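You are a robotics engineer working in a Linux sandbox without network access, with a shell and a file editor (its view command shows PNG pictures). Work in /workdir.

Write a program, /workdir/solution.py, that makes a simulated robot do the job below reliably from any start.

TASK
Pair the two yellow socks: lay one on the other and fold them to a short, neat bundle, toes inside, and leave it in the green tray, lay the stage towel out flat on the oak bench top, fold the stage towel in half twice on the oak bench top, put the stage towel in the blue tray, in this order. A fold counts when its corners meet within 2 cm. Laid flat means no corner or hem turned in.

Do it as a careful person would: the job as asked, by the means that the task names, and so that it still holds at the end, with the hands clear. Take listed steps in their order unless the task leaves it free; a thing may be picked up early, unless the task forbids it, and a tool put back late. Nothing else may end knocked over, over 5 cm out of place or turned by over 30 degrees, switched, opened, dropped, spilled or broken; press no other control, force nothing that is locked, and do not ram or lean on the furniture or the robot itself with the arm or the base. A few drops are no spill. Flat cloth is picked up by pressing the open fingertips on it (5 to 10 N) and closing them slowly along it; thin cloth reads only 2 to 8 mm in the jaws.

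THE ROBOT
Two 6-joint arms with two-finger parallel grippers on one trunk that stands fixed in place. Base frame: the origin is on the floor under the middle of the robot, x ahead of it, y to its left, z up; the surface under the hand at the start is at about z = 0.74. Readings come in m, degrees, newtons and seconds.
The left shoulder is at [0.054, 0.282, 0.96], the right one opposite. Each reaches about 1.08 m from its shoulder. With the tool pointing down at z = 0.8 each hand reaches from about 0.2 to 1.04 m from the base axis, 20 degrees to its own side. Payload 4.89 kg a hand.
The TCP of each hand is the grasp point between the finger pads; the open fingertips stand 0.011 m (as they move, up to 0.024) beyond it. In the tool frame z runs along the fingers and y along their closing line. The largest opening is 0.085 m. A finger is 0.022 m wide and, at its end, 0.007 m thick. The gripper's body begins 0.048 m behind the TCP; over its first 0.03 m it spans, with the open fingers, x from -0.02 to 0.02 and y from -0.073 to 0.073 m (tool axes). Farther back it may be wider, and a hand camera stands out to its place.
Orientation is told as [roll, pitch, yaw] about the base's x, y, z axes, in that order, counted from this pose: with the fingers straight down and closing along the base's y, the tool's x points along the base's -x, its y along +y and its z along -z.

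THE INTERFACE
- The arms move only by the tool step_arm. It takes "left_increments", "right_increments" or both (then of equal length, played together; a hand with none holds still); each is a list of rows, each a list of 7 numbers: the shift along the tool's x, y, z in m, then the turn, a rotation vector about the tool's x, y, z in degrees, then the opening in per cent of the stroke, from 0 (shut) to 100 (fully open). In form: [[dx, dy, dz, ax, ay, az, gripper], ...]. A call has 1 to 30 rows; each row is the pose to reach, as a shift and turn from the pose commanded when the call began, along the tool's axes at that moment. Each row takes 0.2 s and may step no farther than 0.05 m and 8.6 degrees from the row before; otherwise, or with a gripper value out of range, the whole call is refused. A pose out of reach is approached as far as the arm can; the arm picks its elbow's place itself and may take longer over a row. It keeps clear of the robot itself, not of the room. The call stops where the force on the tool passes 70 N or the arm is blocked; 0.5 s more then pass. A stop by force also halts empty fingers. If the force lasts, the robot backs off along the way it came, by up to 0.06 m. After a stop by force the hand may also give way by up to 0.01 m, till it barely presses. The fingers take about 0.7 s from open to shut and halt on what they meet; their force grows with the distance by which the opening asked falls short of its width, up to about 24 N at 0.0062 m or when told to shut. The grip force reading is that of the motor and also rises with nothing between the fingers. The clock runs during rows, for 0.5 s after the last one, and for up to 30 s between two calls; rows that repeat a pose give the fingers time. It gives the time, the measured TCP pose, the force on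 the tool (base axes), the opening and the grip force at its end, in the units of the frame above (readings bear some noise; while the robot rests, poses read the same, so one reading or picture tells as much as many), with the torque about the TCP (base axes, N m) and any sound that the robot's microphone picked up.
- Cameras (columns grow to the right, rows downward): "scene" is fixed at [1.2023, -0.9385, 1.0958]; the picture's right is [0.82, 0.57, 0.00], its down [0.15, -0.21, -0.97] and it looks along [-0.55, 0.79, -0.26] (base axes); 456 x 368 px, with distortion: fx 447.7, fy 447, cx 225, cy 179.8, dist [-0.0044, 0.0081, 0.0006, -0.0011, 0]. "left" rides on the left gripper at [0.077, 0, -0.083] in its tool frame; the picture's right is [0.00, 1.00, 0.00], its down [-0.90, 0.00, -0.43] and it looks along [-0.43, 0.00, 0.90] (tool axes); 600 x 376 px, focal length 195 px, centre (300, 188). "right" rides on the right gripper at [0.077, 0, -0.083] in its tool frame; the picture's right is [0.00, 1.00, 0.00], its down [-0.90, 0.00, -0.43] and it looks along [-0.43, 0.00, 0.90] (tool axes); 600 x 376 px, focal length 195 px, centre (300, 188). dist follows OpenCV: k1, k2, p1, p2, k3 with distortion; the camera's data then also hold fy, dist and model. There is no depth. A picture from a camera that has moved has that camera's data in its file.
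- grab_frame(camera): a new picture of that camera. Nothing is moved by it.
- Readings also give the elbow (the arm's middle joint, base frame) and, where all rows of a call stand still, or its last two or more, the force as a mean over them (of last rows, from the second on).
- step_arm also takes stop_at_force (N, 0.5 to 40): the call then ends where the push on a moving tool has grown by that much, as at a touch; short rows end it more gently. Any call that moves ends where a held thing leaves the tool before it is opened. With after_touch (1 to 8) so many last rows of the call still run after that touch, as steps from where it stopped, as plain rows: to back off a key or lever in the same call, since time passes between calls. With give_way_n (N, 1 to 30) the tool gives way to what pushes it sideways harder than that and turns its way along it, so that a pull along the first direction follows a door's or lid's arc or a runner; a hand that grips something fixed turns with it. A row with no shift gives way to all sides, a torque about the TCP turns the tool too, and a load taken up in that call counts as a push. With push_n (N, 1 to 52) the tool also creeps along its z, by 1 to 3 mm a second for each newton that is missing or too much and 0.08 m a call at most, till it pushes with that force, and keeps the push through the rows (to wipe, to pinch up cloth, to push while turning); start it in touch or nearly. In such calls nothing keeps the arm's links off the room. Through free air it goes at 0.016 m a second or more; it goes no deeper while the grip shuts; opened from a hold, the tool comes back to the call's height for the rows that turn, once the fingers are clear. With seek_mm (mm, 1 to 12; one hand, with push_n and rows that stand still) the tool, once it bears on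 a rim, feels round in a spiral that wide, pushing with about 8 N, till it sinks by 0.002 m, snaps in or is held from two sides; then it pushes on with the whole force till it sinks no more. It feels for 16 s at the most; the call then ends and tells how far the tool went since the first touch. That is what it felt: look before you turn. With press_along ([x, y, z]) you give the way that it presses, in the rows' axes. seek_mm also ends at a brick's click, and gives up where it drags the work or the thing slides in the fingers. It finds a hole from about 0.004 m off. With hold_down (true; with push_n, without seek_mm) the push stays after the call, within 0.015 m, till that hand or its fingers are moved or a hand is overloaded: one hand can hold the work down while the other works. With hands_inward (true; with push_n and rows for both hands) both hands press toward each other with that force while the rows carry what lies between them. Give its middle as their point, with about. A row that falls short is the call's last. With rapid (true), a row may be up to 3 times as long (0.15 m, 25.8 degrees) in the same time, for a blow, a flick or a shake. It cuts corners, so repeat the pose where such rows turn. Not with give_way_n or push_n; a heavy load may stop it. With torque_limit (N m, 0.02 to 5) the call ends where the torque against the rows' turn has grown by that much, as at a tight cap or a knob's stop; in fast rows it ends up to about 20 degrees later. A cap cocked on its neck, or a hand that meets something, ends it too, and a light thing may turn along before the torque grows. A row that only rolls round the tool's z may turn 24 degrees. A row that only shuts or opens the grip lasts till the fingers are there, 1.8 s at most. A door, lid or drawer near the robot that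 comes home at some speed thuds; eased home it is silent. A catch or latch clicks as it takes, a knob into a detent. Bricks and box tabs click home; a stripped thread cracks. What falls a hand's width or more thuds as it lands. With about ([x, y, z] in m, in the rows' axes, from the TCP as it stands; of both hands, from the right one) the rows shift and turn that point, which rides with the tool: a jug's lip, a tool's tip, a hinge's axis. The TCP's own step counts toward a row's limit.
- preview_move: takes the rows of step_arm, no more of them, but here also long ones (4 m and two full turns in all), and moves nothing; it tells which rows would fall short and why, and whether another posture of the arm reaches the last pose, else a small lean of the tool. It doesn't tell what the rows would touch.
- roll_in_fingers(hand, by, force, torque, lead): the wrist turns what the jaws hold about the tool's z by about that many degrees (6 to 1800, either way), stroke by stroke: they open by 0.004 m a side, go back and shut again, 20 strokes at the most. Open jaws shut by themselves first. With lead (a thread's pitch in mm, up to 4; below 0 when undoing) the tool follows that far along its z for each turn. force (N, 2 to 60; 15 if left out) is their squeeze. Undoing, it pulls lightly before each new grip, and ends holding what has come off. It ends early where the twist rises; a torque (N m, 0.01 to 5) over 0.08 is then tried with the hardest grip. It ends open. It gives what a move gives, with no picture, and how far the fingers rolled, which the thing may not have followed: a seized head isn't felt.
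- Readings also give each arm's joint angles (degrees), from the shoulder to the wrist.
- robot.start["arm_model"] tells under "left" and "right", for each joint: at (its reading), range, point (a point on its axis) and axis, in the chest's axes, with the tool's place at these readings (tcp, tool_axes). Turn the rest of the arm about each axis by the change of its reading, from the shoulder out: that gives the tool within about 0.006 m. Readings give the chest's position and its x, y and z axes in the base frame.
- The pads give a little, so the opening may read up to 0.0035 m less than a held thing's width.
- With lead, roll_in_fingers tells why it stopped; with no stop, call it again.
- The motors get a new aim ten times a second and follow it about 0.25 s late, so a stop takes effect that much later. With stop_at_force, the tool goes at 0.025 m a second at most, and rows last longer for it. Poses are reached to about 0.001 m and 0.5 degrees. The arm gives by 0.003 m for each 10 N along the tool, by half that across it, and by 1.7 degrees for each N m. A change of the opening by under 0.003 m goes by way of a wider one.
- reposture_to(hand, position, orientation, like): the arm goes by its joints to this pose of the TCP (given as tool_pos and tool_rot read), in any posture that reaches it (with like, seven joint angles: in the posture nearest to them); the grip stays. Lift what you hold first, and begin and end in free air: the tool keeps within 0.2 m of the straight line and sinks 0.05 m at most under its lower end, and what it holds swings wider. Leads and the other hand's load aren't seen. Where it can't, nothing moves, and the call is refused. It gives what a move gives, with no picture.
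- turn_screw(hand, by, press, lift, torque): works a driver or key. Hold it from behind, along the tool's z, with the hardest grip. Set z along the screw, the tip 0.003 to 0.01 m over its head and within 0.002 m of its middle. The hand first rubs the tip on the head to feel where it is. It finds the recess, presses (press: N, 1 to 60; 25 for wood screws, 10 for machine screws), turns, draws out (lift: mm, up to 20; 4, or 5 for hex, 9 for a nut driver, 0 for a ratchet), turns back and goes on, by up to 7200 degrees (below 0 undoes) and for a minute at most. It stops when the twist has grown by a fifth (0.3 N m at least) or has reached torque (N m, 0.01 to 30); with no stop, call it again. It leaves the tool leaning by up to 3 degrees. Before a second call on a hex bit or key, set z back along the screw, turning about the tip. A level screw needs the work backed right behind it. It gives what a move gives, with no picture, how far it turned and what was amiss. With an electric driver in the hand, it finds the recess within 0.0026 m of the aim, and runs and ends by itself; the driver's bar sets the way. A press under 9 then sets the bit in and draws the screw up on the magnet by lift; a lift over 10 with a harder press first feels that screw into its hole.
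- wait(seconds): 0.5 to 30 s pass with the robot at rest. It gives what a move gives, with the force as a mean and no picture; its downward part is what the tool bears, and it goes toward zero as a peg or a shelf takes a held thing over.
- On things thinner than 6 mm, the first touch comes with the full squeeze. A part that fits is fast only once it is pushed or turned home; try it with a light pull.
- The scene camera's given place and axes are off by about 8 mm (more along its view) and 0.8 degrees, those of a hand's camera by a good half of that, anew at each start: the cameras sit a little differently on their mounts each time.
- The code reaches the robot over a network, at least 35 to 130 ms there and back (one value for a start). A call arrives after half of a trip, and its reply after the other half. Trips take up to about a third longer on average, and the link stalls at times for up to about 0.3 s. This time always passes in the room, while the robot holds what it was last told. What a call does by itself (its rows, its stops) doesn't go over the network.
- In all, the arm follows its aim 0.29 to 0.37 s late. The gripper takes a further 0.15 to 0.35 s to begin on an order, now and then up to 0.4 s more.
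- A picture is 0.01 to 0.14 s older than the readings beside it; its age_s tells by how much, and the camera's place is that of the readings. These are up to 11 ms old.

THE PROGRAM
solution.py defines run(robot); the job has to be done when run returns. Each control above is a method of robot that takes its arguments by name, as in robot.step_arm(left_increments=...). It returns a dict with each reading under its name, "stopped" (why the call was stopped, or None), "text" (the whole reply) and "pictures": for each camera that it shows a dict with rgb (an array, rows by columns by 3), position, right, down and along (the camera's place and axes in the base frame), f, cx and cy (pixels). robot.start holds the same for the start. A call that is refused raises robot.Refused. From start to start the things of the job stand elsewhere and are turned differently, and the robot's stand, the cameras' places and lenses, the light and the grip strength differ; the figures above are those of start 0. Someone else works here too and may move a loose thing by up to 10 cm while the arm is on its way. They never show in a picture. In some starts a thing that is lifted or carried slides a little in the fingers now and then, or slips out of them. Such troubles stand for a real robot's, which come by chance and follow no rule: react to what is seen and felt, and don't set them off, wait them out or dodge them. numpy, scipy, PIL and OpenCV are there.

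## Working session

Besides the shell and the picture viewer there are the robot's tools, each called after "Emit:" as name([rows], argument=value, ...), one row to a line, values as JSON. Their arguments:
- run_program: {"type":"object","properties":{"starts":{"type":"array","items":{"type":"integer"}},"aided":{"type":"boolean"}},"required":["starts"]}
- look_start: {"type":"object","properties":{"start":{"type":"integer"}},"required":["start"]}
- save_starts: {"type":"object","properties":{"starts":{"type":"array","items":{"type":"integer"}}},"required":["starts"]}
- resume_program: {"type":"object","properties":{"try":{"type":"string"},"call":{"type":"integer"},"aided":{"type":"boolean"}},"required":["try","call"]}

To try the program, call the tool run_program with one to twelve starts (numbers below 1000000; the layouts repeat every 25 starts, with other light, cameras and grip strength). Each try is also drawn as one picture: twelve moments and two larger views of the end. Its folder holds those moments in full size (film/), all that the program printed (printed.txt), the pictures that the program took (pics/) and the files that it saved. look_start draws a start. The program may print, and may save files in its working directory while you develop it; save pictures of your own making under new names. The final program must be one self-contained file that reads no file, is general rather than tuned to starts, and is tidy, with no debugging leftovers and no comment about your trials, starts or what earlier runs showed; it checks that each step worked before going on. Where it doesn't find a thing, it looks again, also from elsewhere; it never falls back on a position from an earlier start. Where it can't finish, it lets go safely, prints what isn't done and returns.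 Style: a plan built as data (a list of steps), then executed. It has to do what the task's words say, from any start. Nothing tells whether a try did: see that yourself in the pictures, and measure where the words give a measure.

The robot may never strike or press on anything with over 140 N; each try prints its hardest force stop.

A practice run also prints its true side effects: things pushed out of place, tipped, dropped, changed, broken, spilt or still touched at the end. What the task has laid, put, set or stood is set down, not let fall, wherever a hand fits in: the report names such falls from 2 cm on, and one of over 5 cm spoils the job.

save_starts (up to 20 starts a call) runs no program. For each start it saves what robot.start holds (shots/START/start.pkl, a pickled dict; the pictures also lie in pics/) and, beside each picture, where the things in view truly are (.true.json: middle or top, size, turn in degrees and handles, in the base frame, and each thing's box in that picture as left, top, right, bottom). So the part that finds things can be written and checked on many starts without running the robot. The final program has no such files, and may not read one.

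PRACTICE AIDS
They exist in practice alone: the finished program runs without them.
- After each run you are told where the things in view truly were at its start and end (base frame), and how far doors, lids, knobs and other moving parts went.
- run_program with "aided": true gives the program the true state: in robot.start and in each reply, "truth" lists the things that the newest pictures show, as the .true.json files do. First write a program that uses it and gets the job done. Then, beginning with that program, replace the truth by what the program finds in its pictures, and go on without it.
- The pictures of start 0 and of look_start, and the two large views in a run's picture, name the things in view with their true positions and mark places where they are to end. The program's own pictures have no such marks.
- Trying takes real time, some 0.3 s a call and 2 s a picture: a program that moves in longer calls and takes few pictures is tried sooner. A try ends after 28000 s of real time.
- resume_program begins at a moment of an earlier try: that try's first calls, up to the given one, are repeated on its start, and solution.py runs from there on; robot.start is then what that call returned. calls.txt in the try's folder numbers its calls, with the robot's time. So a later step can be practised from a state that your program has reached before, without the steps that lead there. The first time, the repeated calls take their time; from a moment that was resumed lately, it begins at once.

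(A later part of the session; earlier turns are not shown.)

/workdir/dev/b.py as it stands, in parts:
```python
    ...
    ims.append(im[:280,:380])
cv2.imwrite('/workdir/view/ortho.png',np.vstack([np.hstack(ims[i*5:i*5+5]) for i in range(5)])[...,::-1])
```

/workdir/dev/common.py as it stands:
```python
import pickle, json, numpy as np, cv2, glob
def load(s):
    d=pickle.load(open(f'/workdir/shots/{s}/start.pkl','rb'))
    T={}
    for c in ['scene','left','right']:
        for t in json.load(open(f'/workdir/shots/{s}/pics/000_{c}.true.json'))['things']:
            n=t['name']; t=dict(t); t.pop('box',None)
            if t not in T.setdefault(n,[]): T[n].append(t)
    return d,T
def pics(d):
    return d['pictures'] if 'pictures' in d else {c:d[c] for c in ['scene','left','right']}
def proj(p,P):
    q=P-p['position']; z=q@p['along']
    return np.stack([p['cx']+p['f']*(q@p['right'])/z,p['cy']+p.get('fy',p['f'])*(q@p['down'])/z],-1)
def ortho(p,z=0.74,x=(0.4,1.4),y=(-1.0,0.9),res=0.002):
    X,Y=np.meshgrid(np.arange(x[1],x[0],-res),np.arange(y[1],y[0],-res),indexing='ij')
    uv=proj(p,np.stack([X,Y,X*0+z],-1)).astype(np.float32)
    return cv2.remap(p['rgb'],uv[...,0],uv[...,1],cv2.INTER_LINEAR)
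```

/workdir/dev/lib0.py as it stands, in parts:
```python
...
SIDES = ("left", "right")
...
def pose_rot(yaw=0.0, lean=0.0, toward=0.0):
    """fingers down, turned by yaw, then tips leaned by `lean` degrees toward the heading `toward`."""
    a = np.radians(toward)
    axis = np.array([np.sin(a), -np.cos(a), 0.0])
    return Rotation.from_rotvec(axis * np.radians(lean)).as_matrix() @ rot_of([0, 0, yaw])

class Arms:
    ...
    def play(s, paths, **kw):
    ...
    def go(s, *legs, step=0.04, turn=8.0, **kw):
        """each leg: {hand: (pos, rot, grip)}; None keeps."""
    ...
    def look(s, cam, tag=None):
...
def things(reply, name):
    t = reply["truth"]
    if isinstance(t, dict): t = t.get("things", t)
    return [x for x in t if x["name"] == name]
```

```bash
cd /workdir; ls -R runs/004_start0; cut -c1-400 runs/004_start0/printed.txt | grep -v '^left_\|^right_\|^chest' | head -40; cat runs/004_start0/calls.txt | cut -c1-200
```

```text
runs/004_start0:
calls.txt
film
film.png
pics
printed.txt
solution.py
v001_left_.pkl
v002_right_.pkl
v003_left_.pkl
v004_left_.pkl
v005_left_.pkl
v006_scene_.pkl
v007_right_.pkl
v008_scene_.pkl

runs/004_start0/film:
00_0s.png
01_0s.png
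02_5s.png
03_5s.png
04_16s.png
05_16s.png
06_20s.png
07_20s.png
08_24s.png
09_24s.png
10_24s.png
11_24s.png

runs/004_start0/pics:
000_left.json
000_left.png
000_right.json
000_right.png
000_scene.json
000_scene.png
002_left.json
002_left.png
003_right.json
003_right.png
006_left.json
006_left.png
010_left.json
010_left.png
012_left.json
012_left.png
013_scene.json
013_scene.png
015_right.json
015_right.png
016_scene.json
016_scene.png
dict_keys(['stopped', 'text', 't', 'left_tool_pos', 'left_tool_rot', 'left_wrist_force', 'left_ft_torque', 'left_finger_gap', 'left_grip_force', 'left_joint angles', 'left_elbow', 'right_tool_pos', 'right_tool_rot', 'right_wrist_force', 'right_ft_torque', 'right_finger_gap', 'right_grip_force', 'right_joint angles', 'right_elbow', 'chest position', 'chest axes', 'truth', 'pictures', 'arm_model'])
[{'name': 'green tray inside', 'top': [0.943, -0.358, 0.744], 'size': [0.19, 0.16], 'yaw': -87.0}, {'name': 'yellow sock', 'centre': [0.729, 0.008, 0.742], 'corners': [[0.7, -0.171, 0.745], [0.78, -0.187, 0.742], [0.685, 0.176, 0.745], [0.624, 0.166, 0.745]], 'top_z': 0.749}, {'name': 'yellow sock', 'centre': [0.891, 0.009, 0.743], 'corners': [[0.909, -0.172, 0.745], [1.006, 0.159, 0.746], [0.946,
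/workdir/runs/004_start0 ['.link', 'solution.py', 'printed.txt', 'pics']
[2.8s real 3.1]   l: [0.7994 0.4012 1.0003] err [-0.6  1.2  0.3] F [-0.2 -0.3  0.4] gap 0.0851 gf 0.1 r: [ 7.9990e-01 -2.0000e-04  1.0505e+00] err [-0.1 -0.2  0.5] F [0.1 0.4 1.4] gap 0.0851 gf 0.0
dict_keys(['stopped', 'text', 't', 'left_tool_pos', 'left_tool_rot', 'left_wrist_force', 'left_ft_torque', 'left_finger_gap', 'left_grip_force', 'left_joint angles', 'left_elbow', 'right_tool_pos', 'right_tool_rot', 'right_wrist_force', 'right_ft_torque', 'right_finger_gap', 'right_grip_force', 'right_joint angles', 'right_elbow', "left joints allow a turn about the tool's z of", "right joints all
left joints allow a turn about the tool's z of: [160.0, -180.0]
right joints allow a turn about the tool's z of: [150.0, -190.0]
look 1 left None real 1.5
look 2 right None real 1.1
[{'name': 'green tray inside', 'top': [0.943, -0.358, 0.744], 'size': [0.19, 0.16], 'yaw': -87.0}, {'name': 'yellow sock', 'centre': [0.729, 0.008, 0.742], 'corners': [[0.7, -0.171, 0.745], [0.78, -0.187, 0.742], [0.685, 0.176, 0.745], [0.624, 0.166, 0.745]], 'top_z': 0.749}, {'name': 'yellow sock', 'centre': [0.891, 0.009, 0.743], 'corners': [[0.909, -0.172, 0.745], [1.006, 0.159, 0.746], [0.946,
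[5.3s real 2.5]   l: [0.6594 0.3247 0.8008] err [-0.6 -0.3  0.8] F [-0.4  0.3  0.5] gap 0.0514 gf 0.1 r: [ 0.7499 -0.15    1.0003] err [-0.1  0.   0.3] F [ 0.2 -1.1 -0.3] gap 0.0851 gf 0.0
look 3 left None real 1.6
[7.8s real 4.3] {'stop_at_force': 4} stopped in row 2 (left hand): the force on the tool changed by as much as was asked; the commanded pose now lies on the row's line, as far along as the tool got l: [0.6595 0.3248 0.7685] err [-0.5 -0.2 18.5] F [-0.4 -0.7  2. ] gap 0.0514 gf 0.1
t: 7.8
left joints allow a turn about the tool's z of: [120.0, -220.0]
stopped in row 2 (left hand): the force on the tool changed by as much as was asked; the commanded pose now lies on the row's line, as far along as the tool got
[16.3s real 23.8] {'push_n': 7}  l: [0.6604 0.3247 0.7715] err [ 0.8 -0.2  3.6] F [0.2 0.  7.5] gap 0.0065 gf 10.7
t: 16.3
left joints allow a turn about the tool's z of: [120.0, -220.0]
look 4 left None real 2.1
[20.0s real 11.3]   l: [0.6993 0.3503 1.2499] err [-0.7  0.3 -0.1] F [ 0.6 -0.4 -1.2] gap 0.0049 gf 24.1
look 5 left None real 1.8
look 6 scene None real 1.3
[23.6s real 9.6]   l: [0.7399 0.1443 1.2491] err [-10.1  44.3  -0.9] F [-0.2  0.5 -0.1] gap 0.0049 gf 24.0 r: [ 0.7499 -0.2353  1.0865] err [ -0.1  14.7 -13.5] F [-0.6  0.8  0. ] gap 0.0851 gf 0.0
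look 7 right None real 1.6
look 8 scene None real 1.4
[{'name': 'green tray inside', 'top': [0.943, -0.358, 0.744], 'size': [0.19, 0.16], 'yaw': -87.0}, {'name': 'yellow sock', 'centre': [0.729, 0.008, 0.742], 'corners': [[0.7, -0.171, 0.745], [0.78, -0.187, 0.742], [0.685, 0.176, 0.745], [0.624, 0.166, 0.745]], 'top_z': 0.749}, {'name': 'yellow sock', 'centre': [0.891, 0.009, 0.743], 'corners': [[0.909, -0.172, 0.745], [1.006, 0.159, 0.746], [0.946,
1 2.8 s step_arm
2 3.0 s grab_frame
3 3.1 s grab_frame
4 5.3 s step_arm
5 5.4 s grab_frame
6 7.8 s step_arm
7 16.3 s step_arm
8 16.4 s grab_frame
9 20.0 s step_arm
10 20.1 s grab_frame
11 20.2 s grab_frame
12 23.6 s step_arm
13 23.8 s grab_frame
14 23.9 s grab_frame
```

View /workdir/runs/004_start0/film.png

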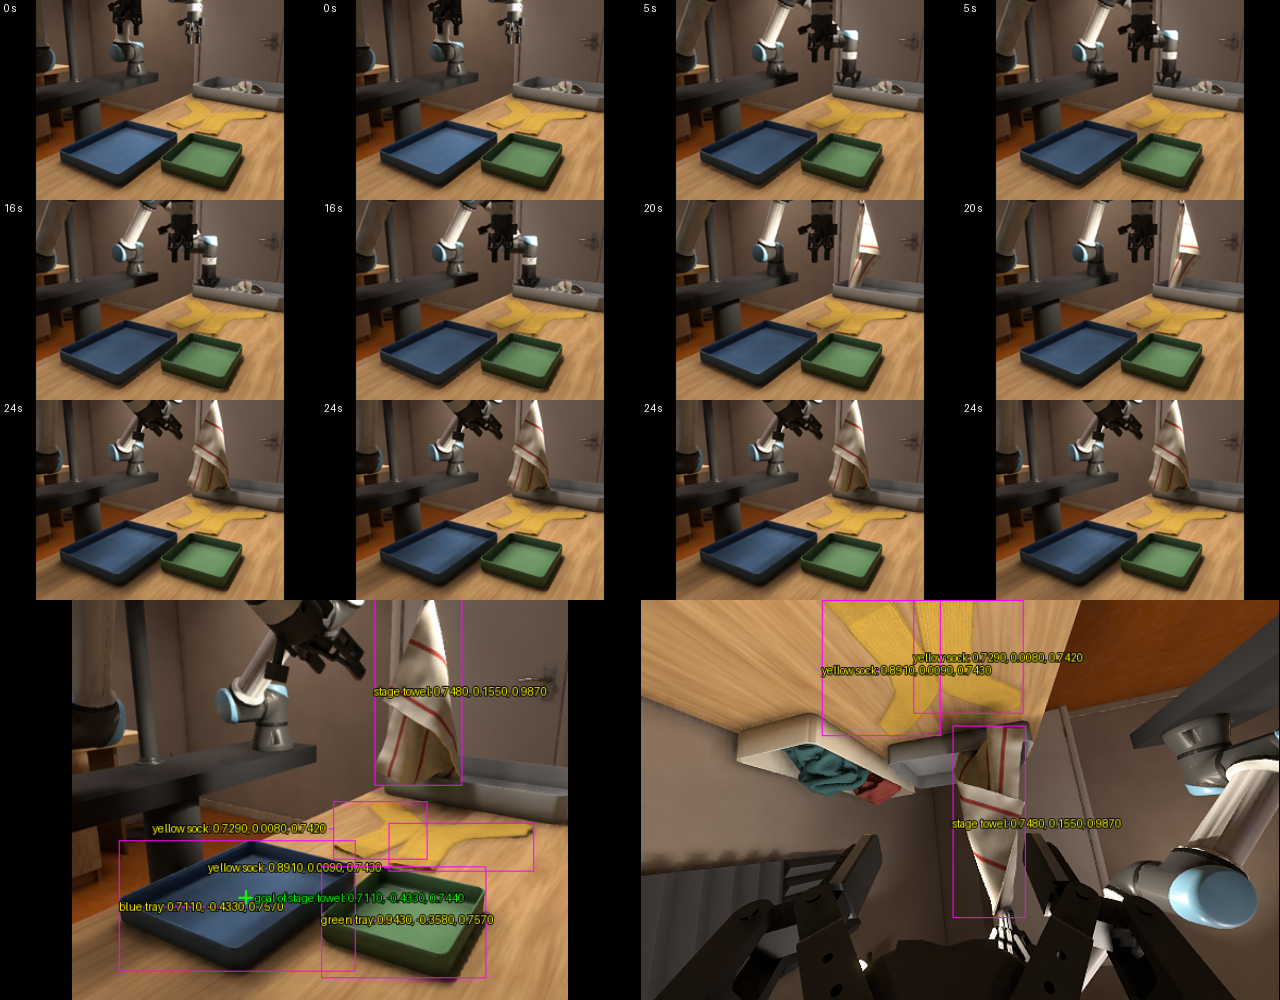

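```bash
cd /workdir; cat > dev/mont.py <<'E'
import sys,cv2,numpy as np,glob,os
# mont.py out cols scale files...
out,cols,sc=sys.argv[1],int(sys.argv[2]),float(sys.argv[3])
fs=[f for a in sys.argv[4:] for f in sorted(glob.glob(a))]
ims=[]
for f in fs:
    im=cv2.imread(f); im=cv2.resize(im,None,fx=sc,fy=sc,interpolation=cv2.INTER_AREA if sc<1 else cv2.INTER_CUBIC)
    cv2.putText(im,os.path.basename(f)[:-4],(4,14),0,0.5,(0,255,255),1); ims.append(im)
H=max(i.shape[0] for i in ims);W=max(i.shape[1] for i in ims)
ims=[cv2.copyMakeBorder(i,0,H-i.shape[0],0,W-i.shape[1],0) for i in ims]
while len(ims)%cols: ims.append(ims[0]*0)
cv2.imwrite('/workdir/view/'+out+'.png',np.vstack([np.hstack(ims[i:i+cols]) for i in range(0,len(ims),cols)]))
E
R=runs/004_start0/pics; python3 dev/mont.py m 2 1.4 $R/002_left.png $R/003_right.png $R/006_left.png $R/010_left.png $R/012_left.png $R/016_scene.png; sed -n 1,200p runs/004_start0/printed.txt | grep -A3 "joints allow" | head -20
```

```text
dict_keys(['stopped', 'text', 't', 'left_tool_pos', 'left_tool_rot', 'left_wrist_force', 'left_ft_torque', 'left_finger_gap', 'left_grip_force', 'left_joint angles', 'left_elbow', 'right_tool_pos', 'right_tool_rot', 'right_wrist_force', 'right_ft_torque', 'right_finger_gap', 'right_grip_force', 'right_joint angles', 'right_elbow', "left joints allow a turn about the tool's z of", "right joints allow a turn about the tool's z of", 'chest position', 'chest axes', 'truth', 'pictures']) t: 2.8
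left_tool_pos: [0.7994, 0.4012, 1.0003]
left_tool_rot: [0.0, 0.0, 0.0]
left_wrist_force: [-0.2, -0.3, 0.4]
--
left joints allow a turn about the tool's z of: [160.0, -180.0]
right joints allow a turn about the tool's z of: [150.0, -190.0]
chest position: [0.0, 0.0, 0.9601]
chest axes: [[1.0, 0.0, 0.0001], [0.0, 1.0, 0.0], [-0.0001, 0.0, 1.0]] dict_keys([])
look 1 left None real 1.5
--
left joints allow a turn about the tool's z of: [120.0, -220.0]
chest position: [0.0, 0.0, 0.9601]
chest axes: [[1.0, 0.0, 0.0001], [0.0, 1.0, 0.0], [-0.0001, 0.0, 1.0]]
stopped in row 2 (left hand): the force on the tool changed by as much as was asked; the commanded pose now lies on the row's line, as far along as the tool got
--
left joints allow a turn about the tool's z of: [120.0, -220.0]
chest position: [0.0, -0.0001, 0.9601]
chest axes: [[1.0, 0.0, 0.0002], [0.0, 1.0, 0.0001], [-0.0002, -0.0001, 1.0]]
look 4 left None real 2.1
```

View /workdir/view/m.png

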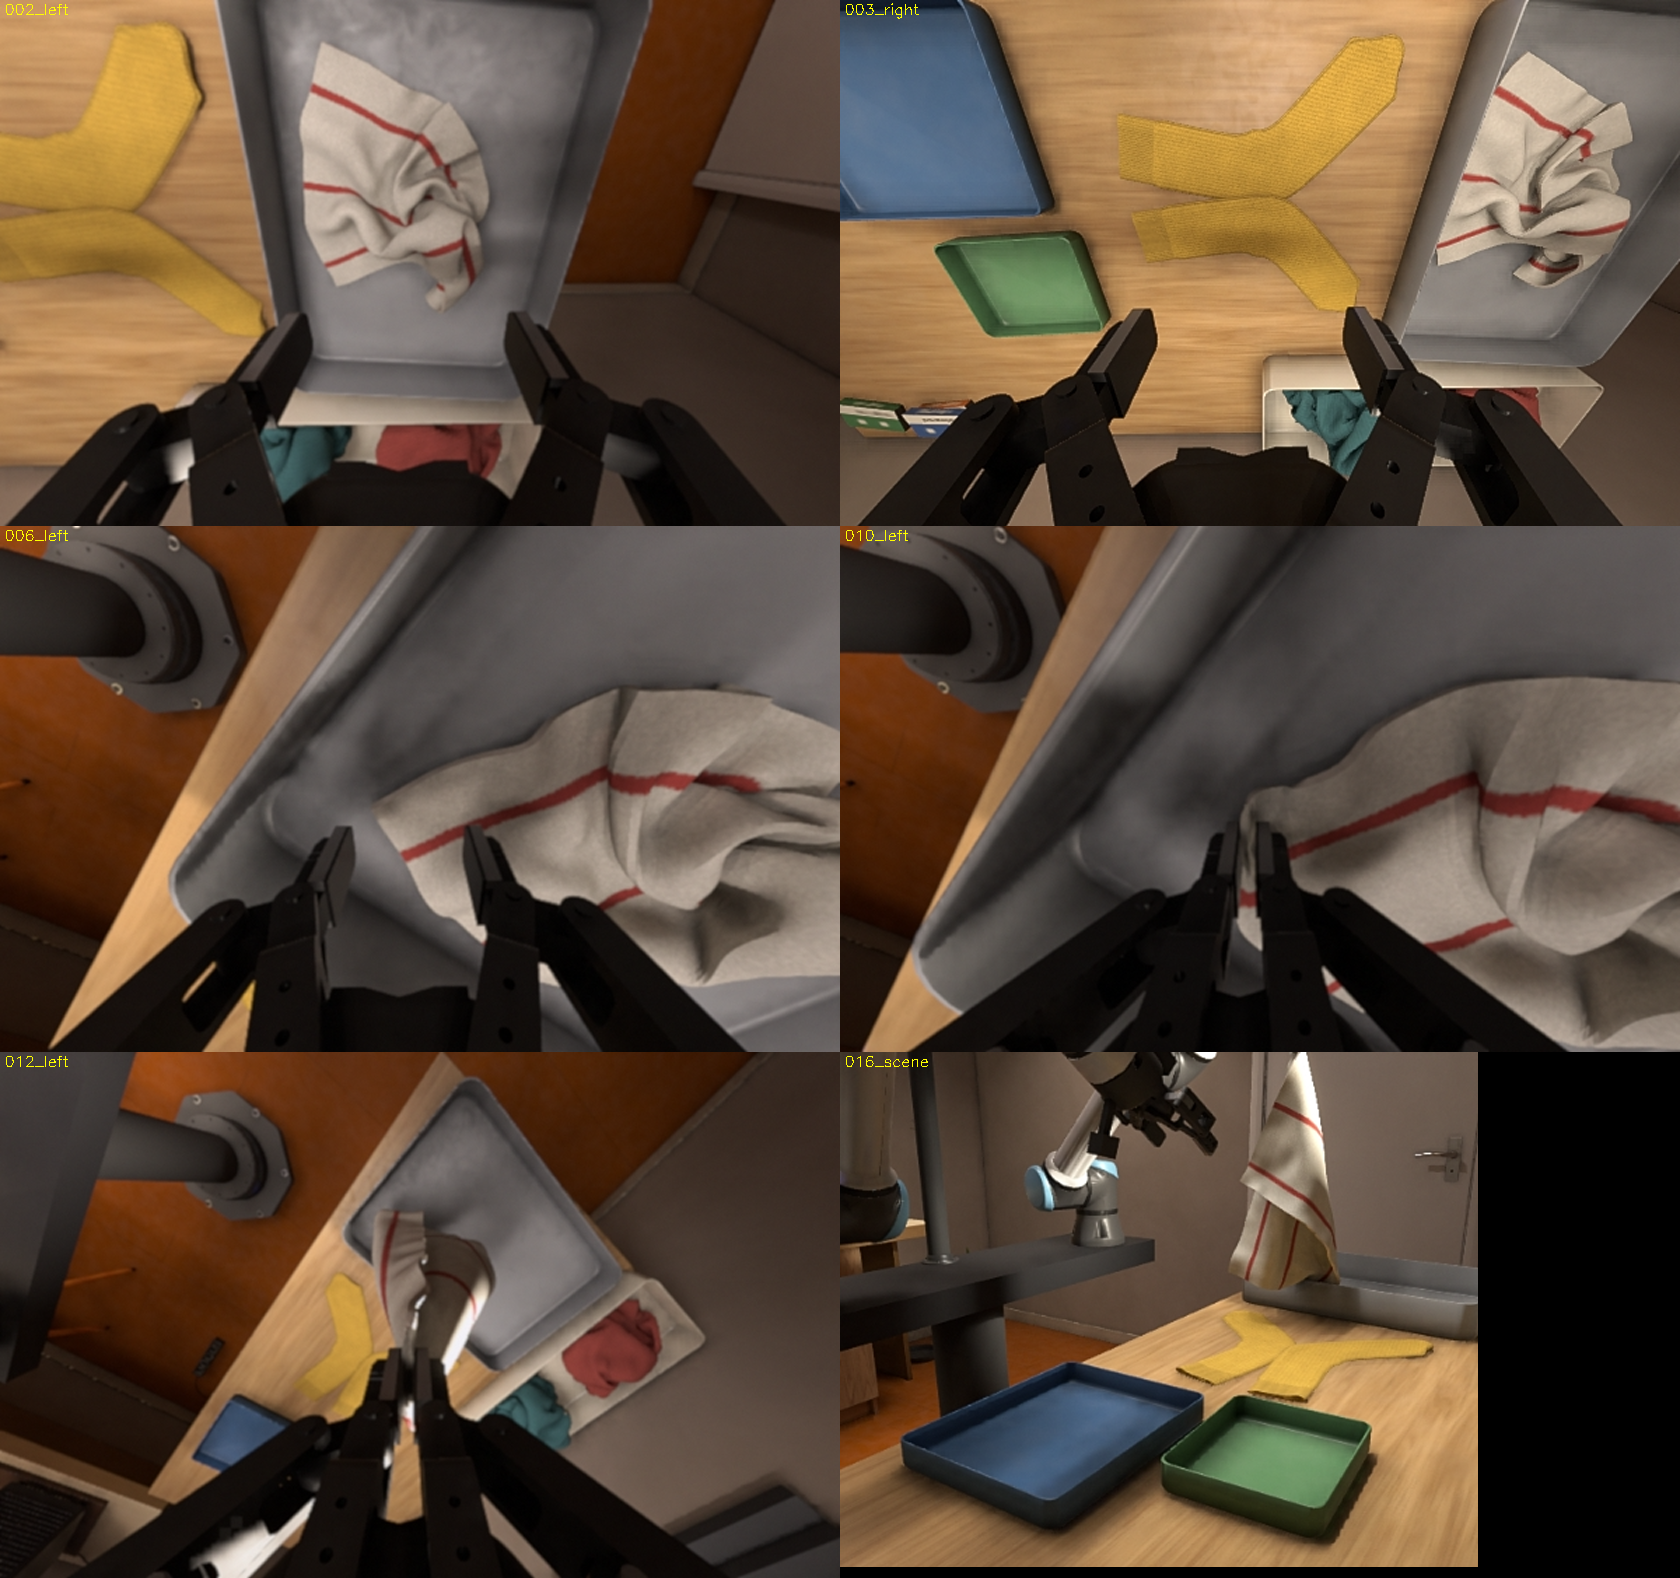

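```bash
cd /workdir/dev; pip list 2>/dev/null | head -30; which gcc g++ cc; cat > o.py <<'E'
# o.py out x0 x1 y0 y1 res z cols files...   top-down views with a grid
import sys,os
from common import *
out=sys.argv[1]; x0,x1,y0,y1,res,z=map(float,sys.argv[2:8]); cols=int(sys.argv[8])
ims=[]
for f in [f for a in sys.argv[9:] for f in sorted(glob.glob(a))]:
    if f.endswith('.png'):
        p={k:np.array(v) for k,v in json.load(open(f[:-4]+'.json')).items()}; p['rgb']=cv2.imread(f)[...,::-1]
    else: p=pickle.load(open(f,'rb'))
    im=np.ascontiguousarray(ortho(p,z,(x0,x1),(y0,y1),res)[...,::-1])
    for x in np.arange(np.ceil(x0*20)/20,x1,0.05):
        r=int(round((x1-x)/res)); cv2.putText(im,f'{x:.2f}',(0,r+4),0,0.35,(255,255,255),1)
        for y in np.arange(np.ceil(y0*20)/20,y1,0.05):
            c=int(round((y1-y)/res)); cv2.drawMarker(im,(c,r),(255,80,0),0,5)
    for y in np.arange(np.ceil(y0*10)/10,y1,0.1):
        cv2.putText(im,f'{y:.1f}',(int((y1-y)/res)-12,im.shape[0]-3),0,0.35,(255,255,255),1)
    cv2.putText(im,os.path.basename(f)[:-4],(40,14),0,0.5,(0,255,255),1)
    ims.append(im)
while len(ims)%cols: ims.append(ims[0]*0)
cv2.imwrite('/workdir/view/'+out+'.png',np.vstack([np.hstack(ims[i:i+cols]) for i in range(0,len(ims),cols)]))
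E
python3 o.py o 0.55 1.05 -0.25 0.25 0.0006 0.747 1 ../runs/004_start0/pics/003_right.png
```

```text
which: no gcc in (/usr/local/sbin:/usr/local/bin:/usr/sbin:/usr/bin:/sbin:/bin)
which: no g++ in (/usr/local/sbin:/usr/local/bin:/usr/sbin:/usr/bin:/sbin:/bin)
which: no cc in (/usr/local/sbin:/usr/local/bin:/usr/sbin:/usr/bin:/sbin:/bin)
```

View /workdir/view/o.png

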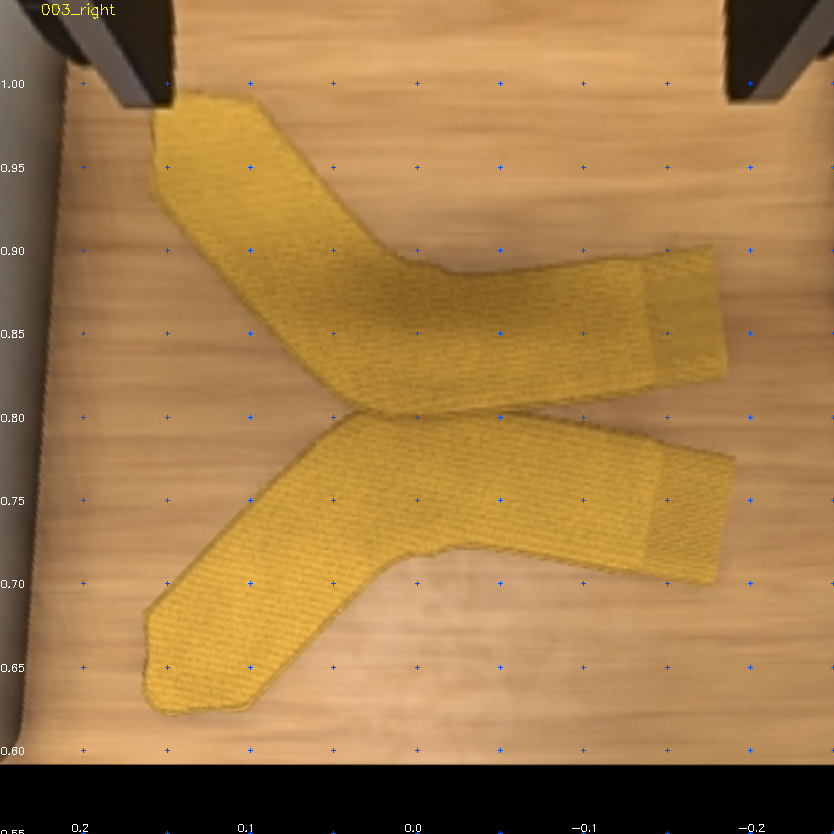

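```bash
cd /workdir/dev; cat >> lib0.py <<'E'

BASE = {"left": np.array([0.06, 0.42]), "right": np.array([0.06, -0.42])}
TABLE = 0.74
def unit(v): return np.asarray(v, float) / np.linalg.norm(v)
def heading(v): return np.degrees(np.arctan2(v[1], v[0]))
def wrap(a, p=360.0): return (a + p / 2) % p - p / 2
def tip_len(g): return 0.011 + 0.013 * np.sqrt(max(0.0, 1 - (g / 100) ** 2.2))
def stretch(h, P, R):
    """distance from the shoulder to the first wrist axis"""
    z = R[:, 2]
    w = np.asarray(P) - 0.242 * z
    d = w[:2] - BASE[h]; r = np.linalg.norm(d)
    a = np.arctan2(d[1], d[0]) + (1 if h == "left" else -1) * np.arcsin(0.134 / r)
    e = np.array([np.cos(a), np.sin(a), 0]); n = np.array([-np.sin(a), np.cos(a), 0])
    k = unit(np.cross(z, n))
    q = np.array([np.sqrt(r * r - 0.134 ** 2), w[2] - 0.96]) - 0.1 * np.array([k @ e, k[2]])
    return np.linalg.norm(q)
def tip_pose(h, tip, yaw, g, lean=None):
    """TCP pose that puts the fingertips at tip, leaning outward as far as the reach needs"""
    tip = np.asarray(tip, float)
    out = heading(tip[:2] - BASE[h])
    for l in (np.arange(0, 51, 1.0) if lean is None else [lean]):
        R = pose_rot(yaw, l, out)
        P = tip - R[:, 2] * tip_len(g)
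        if stretch(h, P, R) < 0.80: break
    return (P, R, g)
def true_socks(reply):
    out = []
    for s in things(reply, "yellow sock"):
        c = np.array(s["corners"])[:, :2]
        best = min(((i, j) for i in range(4) for j in range(i)), key=lambda p: abs(np.linalg.norm(c[p[0]] - c[p[1]]) - 0.081))
        o = (c[best[0]] + c[best[1]]) / 2
        toe = np.mean([c[k] for k in range(4) if k not in best], 0)
        v = unit(c[best[0]] - c[best[1]])
        if v @ (toe - o) < 0: v = -v
        u = np.array([v[1], -v[0]])
        if u @ (toe - o) < 0: u = -u
        out.append((o, u, v))
    return sorted(out, key=lambda s: (s[0] + 0.18 * s[1] + 0.05 * s[2])[0])
def on(s, a, b): return s[0] + a * s[1] + b * s[2]
def xyz(p, z): return np.array([p[0], p[1], z])
def pinch(A, spots, g=50, force=7):
    """spots: hand -> (xy, yaw)"""
    A.go({h: tip_pose(h, xyz(p, TABLE + 0.10), y, g) for h, (p, y) in spots.items()}, {h: tip_pose(h, xyz(p, TABLE + 0.02), y, g) for h, (p, y) in spots.items()})
    for h in spots: A.look(h, "before")
    for h, (p, y) in spots.items():
        A.go({h: tip_pose(h, xyz(p, TABLE - 0.005), y, g)}, stop_at_force=4)
    A.play({h: [(A.pos[h], A.rot[h], v) for v in np.linspace(g, 0, 5)] for h in spots}, push_n=force)
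    for h in spots: A.look(h, "shut")
E
cat > e2.py <<'E'
def run(robot):
    A = Arms(robot)
    near, far = true_socks(robot.start)
    mid = (on(near, .18, .05) + on(far, .18, .05)) / 2
    def overview(tag):
        A.go({"left": ([0.6, mid[1] + 0.45, 1.1], pose_rot(0), 100), "right": ([0.80, mid[1], 1.12], pose_rot(0), 100)})
        A.look("right", tag)
    overview("start")
    spots = {"cuff": (0.025, 0.030), "toe": (0.268, 0.155)}
    hand = {"cuff": "right", "toe": "left"} if near[1][1] > 0 else {"cuff": "left", "toe": "right"}
    src = {hand[k]: on(near, *v) for k, v in spots.items()}
    dst = {hand[k]: on(far, *v) for k, v in spots.items()}
    y0 = heading(src["left"] - src["right"]) - 90
    y1 = heading(dst["left"] - dst["right"]) - 90
    off = {"left": -90, "right": 90}
    pinch(A, {h: (src[h], y0 + off[h]) for h in SIDES})
    side = unit(np.array([np.cos(np.radians(y1)), np.sin(np.radians(y1))]))
    if side @ far[2] > 0: side = -side
    def both(p, z, y, g=0, **k): return {**{h: tip_pose(h, xyz(p[h], TABLE + z), y + off[h], g) for h in SIDES}, **k}
    A.go(both(src, 0.16, y0, step=0.025))
    A.look("scene", "hang")
    H = 0.125
    A.go(both({h: dst[h] + side * H for h in SIDES}, 0.16, y1, step=0.025))
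    A.look("scene", "over")
    A.go(*[both({h: dst[h] + side * H * (1 - np.sin(a)) for h in SIDES}, 0.012 + H * np.cos(a), y1, step=0.02) for a in np.linspace(0, np.pi / 2, 10)])
    A.look("scene", "laid")
    A.go(both(dst, 0.012, y1, 50, rows=4), both(dst, 0.012, y1, 50, rows=2), both(dst, 0.12, y1, 50))
    overview("end")
    A.look("scene", "end")
    print(things(A.last, "yellow sock"))
E
cat lib0.py e2.py > ../solution.py
```

```text
(no output)
```

Emit:
run_program(starts=[0,1,5], aided=true)

```text
start 0: the program ran to its end; ended at 43 s after 20 calls; force stops 0; side effects: none; picture: runs/005_start0/film.png
truly, at the start (base frame, m): green tray inside top [0.943, -0.358, 0.744], turned -87.0 degrees; yellow sock middle [0.729, 0.008, 0.742]; yellow sock middle [0.891, 0.009, 0.743]; stage towel middle [0.809, 0.403, 0.768]; oak bench top top [0.949, -0.15, 0.74], turned -90.0 degrees; blue tray inside top [0.711, -0.433, 0.744], turned -89.0 degrees; grey basket middle [0.832, 0.406, 0.775], turned -94.0 degrees
truly, at the end (base frame, m): green tray inside top [0.943, -0.358, 0.744], turned -87.0 degrees; yellow sock middle [0.927, -0.009, 0.751]; yellow sock middle [0.887, 0.01, 0.742]; stage towel middle [0.809, 0.403, 0.768]; oak bench top top [0.949, -0.15, 0.74], turned -90.0 degrees; blue tray inside top [0.711, -0.433, 0.744], turned -89.0 degrees; grey basket middle [0.832, 0.406, 0.775], turned -94.0 degrees
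 real 6.3]   l: [0.6401 0.1143 0.7832] err [-0.5  0.1  0.7] F [0.3 0.  0. ] gap 0.0423 gf 0.1 r: [ 0.7157 -0.1456  0.7825] err [0.2 3.  0. ] F [ 0.  -0.7  0.5] gap 0.0426 gf 0.1
look 2 left before real 2.6
look 3 right before real 1.3
[10.5s real 7.9] {'stop_at_force': 4} stopped in row 1 (left hand): the force on the tool changed by as much as was asked; the commanded pose now lies on the row's line, as far along as the tool got l: [0.6414 0.1149 0.7645] err [0.8 0.7 7. ] F [-0.6 -0.8  2.4] gap 0.0423 gf 0.1
[12.2s real 8.3] {'stop_at_force': 4} stopped in row 1 (right hand): the force on the tool changed by as much as was asked; the commanded pose now lies on the row's line, as far along as the tool got r: [ 0.716  -0.1456  0.7644] err [0.5 3.  6.9] F [-0.8  0.2  1.8] gap 0.0426 gf 0.0
[19.8s real 45.3] {'push_n': 7}  l: [0.6413 0.1142 0.7661] err [-0.2 -0.8  2.3] F [-1.4 -0.2  6.1] gap 0.003 gf 6.0 r: [ 0.7165 -0.1454  0.7661] err [0.4 0.2 2.2] F [1.  0.5 7.8] gap 0.0033 gf 23.4
look 4 left shut real 2.6
look 5 right shut real 2.3
[22.2s real 11.4]   l: [0.6393 0.1142 0.9227] err [-1.3  0.  -1.3] F [ 0.6  0.  -0.1] gap 0.003 gf 6.0 r: [ 0.7157 -0.1485  0.9224] err [ 0.2  0.1 -1.6] F [ 0.   0.7 -0.8] gap 0.0033 gf 23.6
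look 6 scene hang real 2.5
[25.1s real 13.0]   l: [0.8669 0.1505 0.9231] err [-1.3 -0.1 -0.9] F [ 0.4 -0.7  0.3] gap 0.003 gf 6.1 r: [ 0.7768 -0.108   0.9228] err [-0.2 -1.  -1.2] F [-0.5  0.3 -0.2] gap 0.0033 gf 23.2
look 7 scene over real 2.0
[30.0s real 27.7]   l: [0.9791 0.1111 0.7744] err [-0.7  0.1 -0.7] F [-1.2  0.3  0.9] gap 0.003 gf 6.6 r: [ 0.8943 -0.1504  0.7748] err [-0.6 -1.7 -1.2] F [-0.2 -0.7 -0.1] gap 0.0033 gf 23.8
look 8 scene laid real 2.6
[38.3s real 46.6]   l: [0.9792 0.1121 0.8798] err [-0.2  1.  -1.6] F [-0.5  0.6 -0.8] gap 0.0425 gf 0.1 r: [ 0.894  -0.1501  0.8816] err [-0.9 -1.4 -0.9] F [-0.4  0.5 -0.9] gap 0.0418 gf 0.1
[42.1s real 7.7]   l: [0.6795 0.3842 1.0511] err [ 79.5 -73.3 -48.9] F [-0.5 -0.8 -0.8] gap 0.0762 gf 0.1 r: [ 0.8224 -0.0335  1.0582] err [ 22.4 -41.  -61.8] F [0.4 0.7 0.1] gap 0.0762 gf 0.1
look 9 right end real 1.4
look 10 scene end real 1.3
[{'name': 'yellow sock', 'centre': [0.927, -0.009, 0.751], 'corners': [[0.894, -0.195, 0.75], [0.976, 0.14, 0.755], [0.955, 0.161, 0.777], [0.867, -0.193, 0.744]], 'top_z': 0.784}, {'name': 'yellow sock', 'centre': [0.887, 0.01, 0.742], 'corners': [[0.91, -0.169, 0.742], [0.994, 0.164, 0.746], [0.934, 0.177, 0.742], [0.829, -0.182, 0.742]], 'top_z': 0.75}]

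start 1: the program ran to its end; ended at 35 s after 20 calls; force stops 0; side effects: none; picture: runs/005_start1/film.png
truly, at the start (base frame, m): green tray inside top [0.935, -0.426, 0.744], turned -93.0 degrees; yellow sock middle [0.891, -0.058, 0.742]; yellow sock middle [0.68, -0.083, 0.743]; stage towel middle [0.809, 0.352, 0.768]; oak bench top top [0.949, -0.2, 0.74], turned -90.0 degrees; blue tray inside top [0.697, -0.424, 0.744], turned -94.0 degrees; blue tray middle [0.697, -0.424, 0.757], turned -94.0 degrees; grey basket middle [0.841, 0.331, 0.775], turned -88.0 degrees
truly, at the end (base frame, m): green tray inside top [0.935, -0.426, 0.744], turned -93.0 degrees; yellow sock middle [0.886, -0.058, 0.742]; yellow sock middle [0.926, -0.045, 0.746]; stage towel middle [0.809, 0.352, 0.768]; oak bench top top [0.949, -0.2, 0.74], turned -90.0 degrees; blue tray inside top [0.697, -0.424, 0.744], turned -94.0 degrees; grey basket middle [0.841, 0.331, 0.775], turned -88.0 degrees
al 4.6]   r: [ 0.7593 -0.1963  0.7819] err [-0.6 -1.  -0.6] F [ 0.3 -0.4  0.4] gap 0.042 gf 0.1 l: [0.7072 0.0721 0.7823] err [ 0.7 -0.6 -0.2] F [ 0.   0.  -0.9] gap 0.042 gf 0.1
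look 2 left before real 2.5
look 3 right before real 1.1
[8.1s real 7.3] {'stop_at_force': 4} stopped in row 1 (left hand): the force on the tool changed by as much as was asked; the commanded pose now lies on the row's line, as far along as the tool got l: [0.7072 0.0726 0.7643] err [ 0.7 -0.1  6.8] F [-1.3  1.3  2.5] gap 0.0426 gf 0.2
[10.0s real 9.4] {'stop_at_force': 4} stopped in row 1 (right hand): the force on the tool changed by as much as was asked; the commanded pose now lies on the row's line, as far along as the tool got r: [ 0.7596 -0.1962  0.7644] err [-0.3 -0.9  6.9] F [0.6 0.7 1.8] gap 0.042 gf 0.1
[17.5s real 48.3] {'push_n': 7}  l: [0.7075 0.0721 0.766 ] err [ 0.1 -0.3  2.5] F [-1.4  0.5  7.4] gap 0.004 gf 7.5 r: [ 0.759  -0.1964  0.7661] err [-0.5 -0.1  2.2] F [-0.4 -0.8  7.1] gap 0.0036 gf 6.1
look 4 left shut real 2.6
look 5 right shut real 1.7
[19.9s real 12.9]   r: [ 0.7606 -0.1963  0.9229] err [ 0.7 -1.  -1.1] F [ 0.7 -0.1  0.3] gap 0.0036 gf 6.0 l: [0.7058 0.0729 0.9232] err [-0.7  0.2 -0.8] F [0.6 0.3 1. ] gap 0.0038 gf 6.6
look 6 scene hang real 2.1
[22.0s real 9.1]   r: [ 0.87   -0.2008  0.9214] err [-0.2 -0.7 -2.6] F [ 0.2  0.  -0.2] gap 0.0036 gf 5.6 l: [0.7754 0.0569 0.9224] err [-0.9  0.4 -1.6] F [0.2 0.7 0.3] gap 0.0038 gf 6.5
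look 7 scene over real 1.8
[26.9s real 28.1]   r: [ 0.9821 -0.159   0.7738] err [-0.3 -0.4 -1.6] F [ 0.6 -0.7  0.4] gap 0.0036 gf 6.2 l: [0.8932 0.0997 0.7749] err [-0.5  0.2 -1.1] F [-0.2 -1.   0.2] gap 0.0038 gf 6.1
look 8 scene laid real 1.9
[30.6s real 27.0]   r: [ 0.9819 -0.1584  0.8798] err [-0.1  0.3 -1.9] F [ 0.4 -0.1  0.4] gap 0.0423 gf 0.1 l: [0.8925 0.1002 0.8818] err [-0.8  0.6 -0.7] F [-0.1  1.3  0.2] gap 0.0429 gf 0.0
[34.4s real 4.3]   r: [ 0.801  -0.0698  1.1183] err [ 1.  -0.5 -1.7] F [-0.3  0.2  0.2] gap 0.0852 gf 0.0 l: [0.5994 0.3811 1.0991] err [-0.6  0.4 -0.9] F [1.4 0.6 0.6] gap 0.0853 gf 0.0
look 9 right end real 1.9
look 10 scene end real 1.1
[{'name': 'yellow sock', 'centre': [0.886, -0.058, 0.742], 'corners': [[0.933, -0.224, 0.745], [0.993, -0.213, 0.741], [0.908, 0.122, 0.742], [0.827, 0.133, 0.742]], 'top_z': 0.748}, {'name': 'yellow sock', 'centre': [0.926, -0.045, 0.746], 'corners': [[0.967, -0.204, 0.751], [1.025, -0.205, 0.746], [0.893, 0.146, 0.745], [0.875, 0.149, 0.745]], 'top_z': 0.762}]

start 5: the program ran to its end; ended at 37 s after 20 calls; force stops 0; side effects: none; picture: runs/005_start5/film.png
truly, at the start (base frame, m): green tray inside top [0.94, -0.429, 0.744], turned -82.0 degrees; yellow sock middle [0.681, -0.034, 0.742]; yellow sock middle [0.939, -0.092, 0.743]; stage towel middle [0.808, 0.352, 0.767]; oak bench top top [0.949, -0.2, 0.74], turned -90.0 degrees; blue tray inside top [0.693, -0.477, 0.744], turned -86.0 degrees; blue tray middle [0.693, -0.477, 0.757], turned -86.0 degrees
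truly, at the end (base frame, m): green tray inside top [0.94, -0.429, 0.744], turned -82.0 degrees; yellow sock middle [0.893, -0.109, 0.747]; yellow sock middle [0.939, -0.092, 0.742]; stage towel middle [0.808, 0.352, 0.767]; oak bench top top [0.949, -0.2, 0.74], turned -90.0 degrees; blue tray inside top [0.693, -0.477, 0.744], turned -86.0 degrees; grey basket middle [0.834, 0.342, 0.775], turned -92.0 degrees
8]   l: [0.7688 0.072  0.7809] err [ 0.1 -1.1 -1.6] F [ 0.5 -0.5  0. ] gap 0.0425 gf 0.0 r: [ 0.6998 -0.19    0.7827] err [2.2 0.7 0.2] F [0.6 0.9 0.4] gap 0.0423 gf 0.1
look 2 left before real 1.7
look 3 right before real 1.2
[8.5s real 8.1] {'stop_at_force': 4} stopped in row 1 (left hand): the force on the tool changed by as much as was asked; the commanded pose now lies on the row's line, as far along as the tool got l: [0.769  0.072  0.7645] err [ 0.3 -1.1  7. ] F [ 0.4 -0.1  1.8] gap 0.0425 gf 0.5
[10.3s real 8.3] {'stop_at_force': 4} stopped in row 1 (right hand): the force on the tool changed by as much as was asked; the commanded pose now lies on the row's line, as far along as the tool got r: [ 0.7005 -0.1908  0.7644] err [ 2.9 -0.1  6.9] F [-0.2  0.6  1.6] gap 0.0423 gf 0.1
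[18.4s real 44.9] {'push_n': 7}  l: [0.7683 0.072  0.7662] err [-0.6 -0.   2.2] F [-2.7  0.6  8.1] gap 0.0032 gf 7.6 r: [ 0.6995 -0.1906  0.7662] err [-1.   0.3  2.3] F [-1.4  0.2  7. ] gap 0.0037 gf 9.8
look 4 left shut real 2.2
look 5 right shut real 1.7
[20.7s real 11.9]   l: [0.7675 0.0733 0.9225] err [-1.2  0.2 -1.5] F [-0.4 -0.2  0.2] gap 0.0032 gf 7.4 r: [ 0.6985 -0.1918  0.9228] err [ 0.9 -1.1 -1.2] F [-0.5  0.1  0. ] gap 0.0037 gf 9.5
look 6 scene hang real 1.7
[24.3s real 17.8]   l: [0.9625 0.0517 0.9217] err [-1.3  0.9 -0.6] F [-0.6  0.3  0.1] gap 0.0032 gf 7.4 r: [ 1.0367 -0.2189  0.9204] err [ 1.  -1.1 -1. ] F [ 0.3 -0.1  0.4] gap 0.0029 gf 9.4
look 7 scene over real 1.7
[29.1s real 26.4]   l: [0.8524 0.014  0.7739] err [ 0.6  0.6 -2.1] F [0.1 0.2 1. ] gap 0.0032 gf 6.9 r: [ 0.9261 -0.2493  0.7741] err [ 0.   0.2 -1.9] F [ 0.4 -0.5  0.4] gap 0.0029 gf 9.2
look 8 scene laid real 1.9
[32.7s real 23.3]   l: [0.8508 0.014  0.88  ] err [-1.   0.6 -2.5] F [-0.4 -0.6 -1. ] gap 0.0433 gf 0.1 r: [ 0.9277 -0.2491  0.8796] err [ 1.6  0.4 -2.9] F [ 0.7  0.  -0.1] gap 0.0425 gf 0.0
[36.4s real 4.7]   l: [0.5975 0.3846 1.0997] err [-2.5 -1.1 -0.3] F [ 0.2 -0.1 -0.7] gap 0.0853 gf 0.1 r: [ 0.8016 -0.065   1.1191] err [ 1.6 -0.7 -0.9] F [ 0.2 -1.  -1. ] gap 0.0852 gf 0.0
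look 9 right end real 1.8
look 10 scene end real 0.9
[{'name': 'yellow sock', 'centre': [0.893, -0.109, 0.747], 'corners': [[0.923, -0.293, 0.743], [0.955, -0.292, 0.756], [0.84, 0.048, 0.749], [0.781, 0.04, 0.743]], 'top_z': 0.763}, {'name': 'yellow sock', 'centre': [0.939, -0.092, 0.742], 'corners': [[0.911, -0.271, 0.742], [0.99, -0.287, 0.742], [0.894, 0.075, 0.743], [0.834, 0.065, 0.745]], 'top_z': 0.749}]
```

```bash
cd /workdir; ls runs/005_start0/pics | grep png | tr '\n' ' '; cat > dev/pk.py <<'E'
# pk.py out cols scale pkl-globs...
import sys,cv2,numpy as np,glob,os,pickle
out,cols,sc=sys.argv[1],int(sys.argv[2]),float(sys.argv[3])
fs=[f for a in sys.argv[4:] for f in sorted(glob.glob(a))]
ims=[]
for f in fs:
    im=np.ascontiguousarray(pickle.load(open(f,'rb'))['rgb'][...,::-1]); im=cv2.resize(im,None,fx=sc,fy=sc,interpolation=cv2.INTER_AREA if sc<1 else cv2.INTER_CUBIC)
    cv2.putText(im,f.split('/')[-2][-7:]+' '+os.path.basename(f)[:-4],(4,14),0,0.5,(0,255,255),1); ims.append(im)
H=max(i.shape[0] for i in ims);W=max(i.shape[1] for i in ims)
ims=[cv2.copyMakeBorder(i,0,H-i.shape[0],0,W-i.shape[1],0) for i in ims]
while len(ims)%cols: ims.append(ims[0]*0)
cv2.imwrite('/workdir/view/'+out+'.png',np.vstack([np.hstack(ims[i:i+cols]) for i in range(0,len(ims),cols)]))
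E
python3 dev/pk.py m 3 1 'runs/005_start0/v00[2-9]*' 'runs/005_start0/v010*' 'runs/005_start*/v009*'  'runs/005_start5/v00[678]*'
```

```text
000_left.png 000_right.png 000_scene.png 002_right.png 005_left.png 006_right.png 011_left.png 012_right.png 014_scene.png 016_scene.png 018_scene.png 022_right.png 023_scene.png 
```

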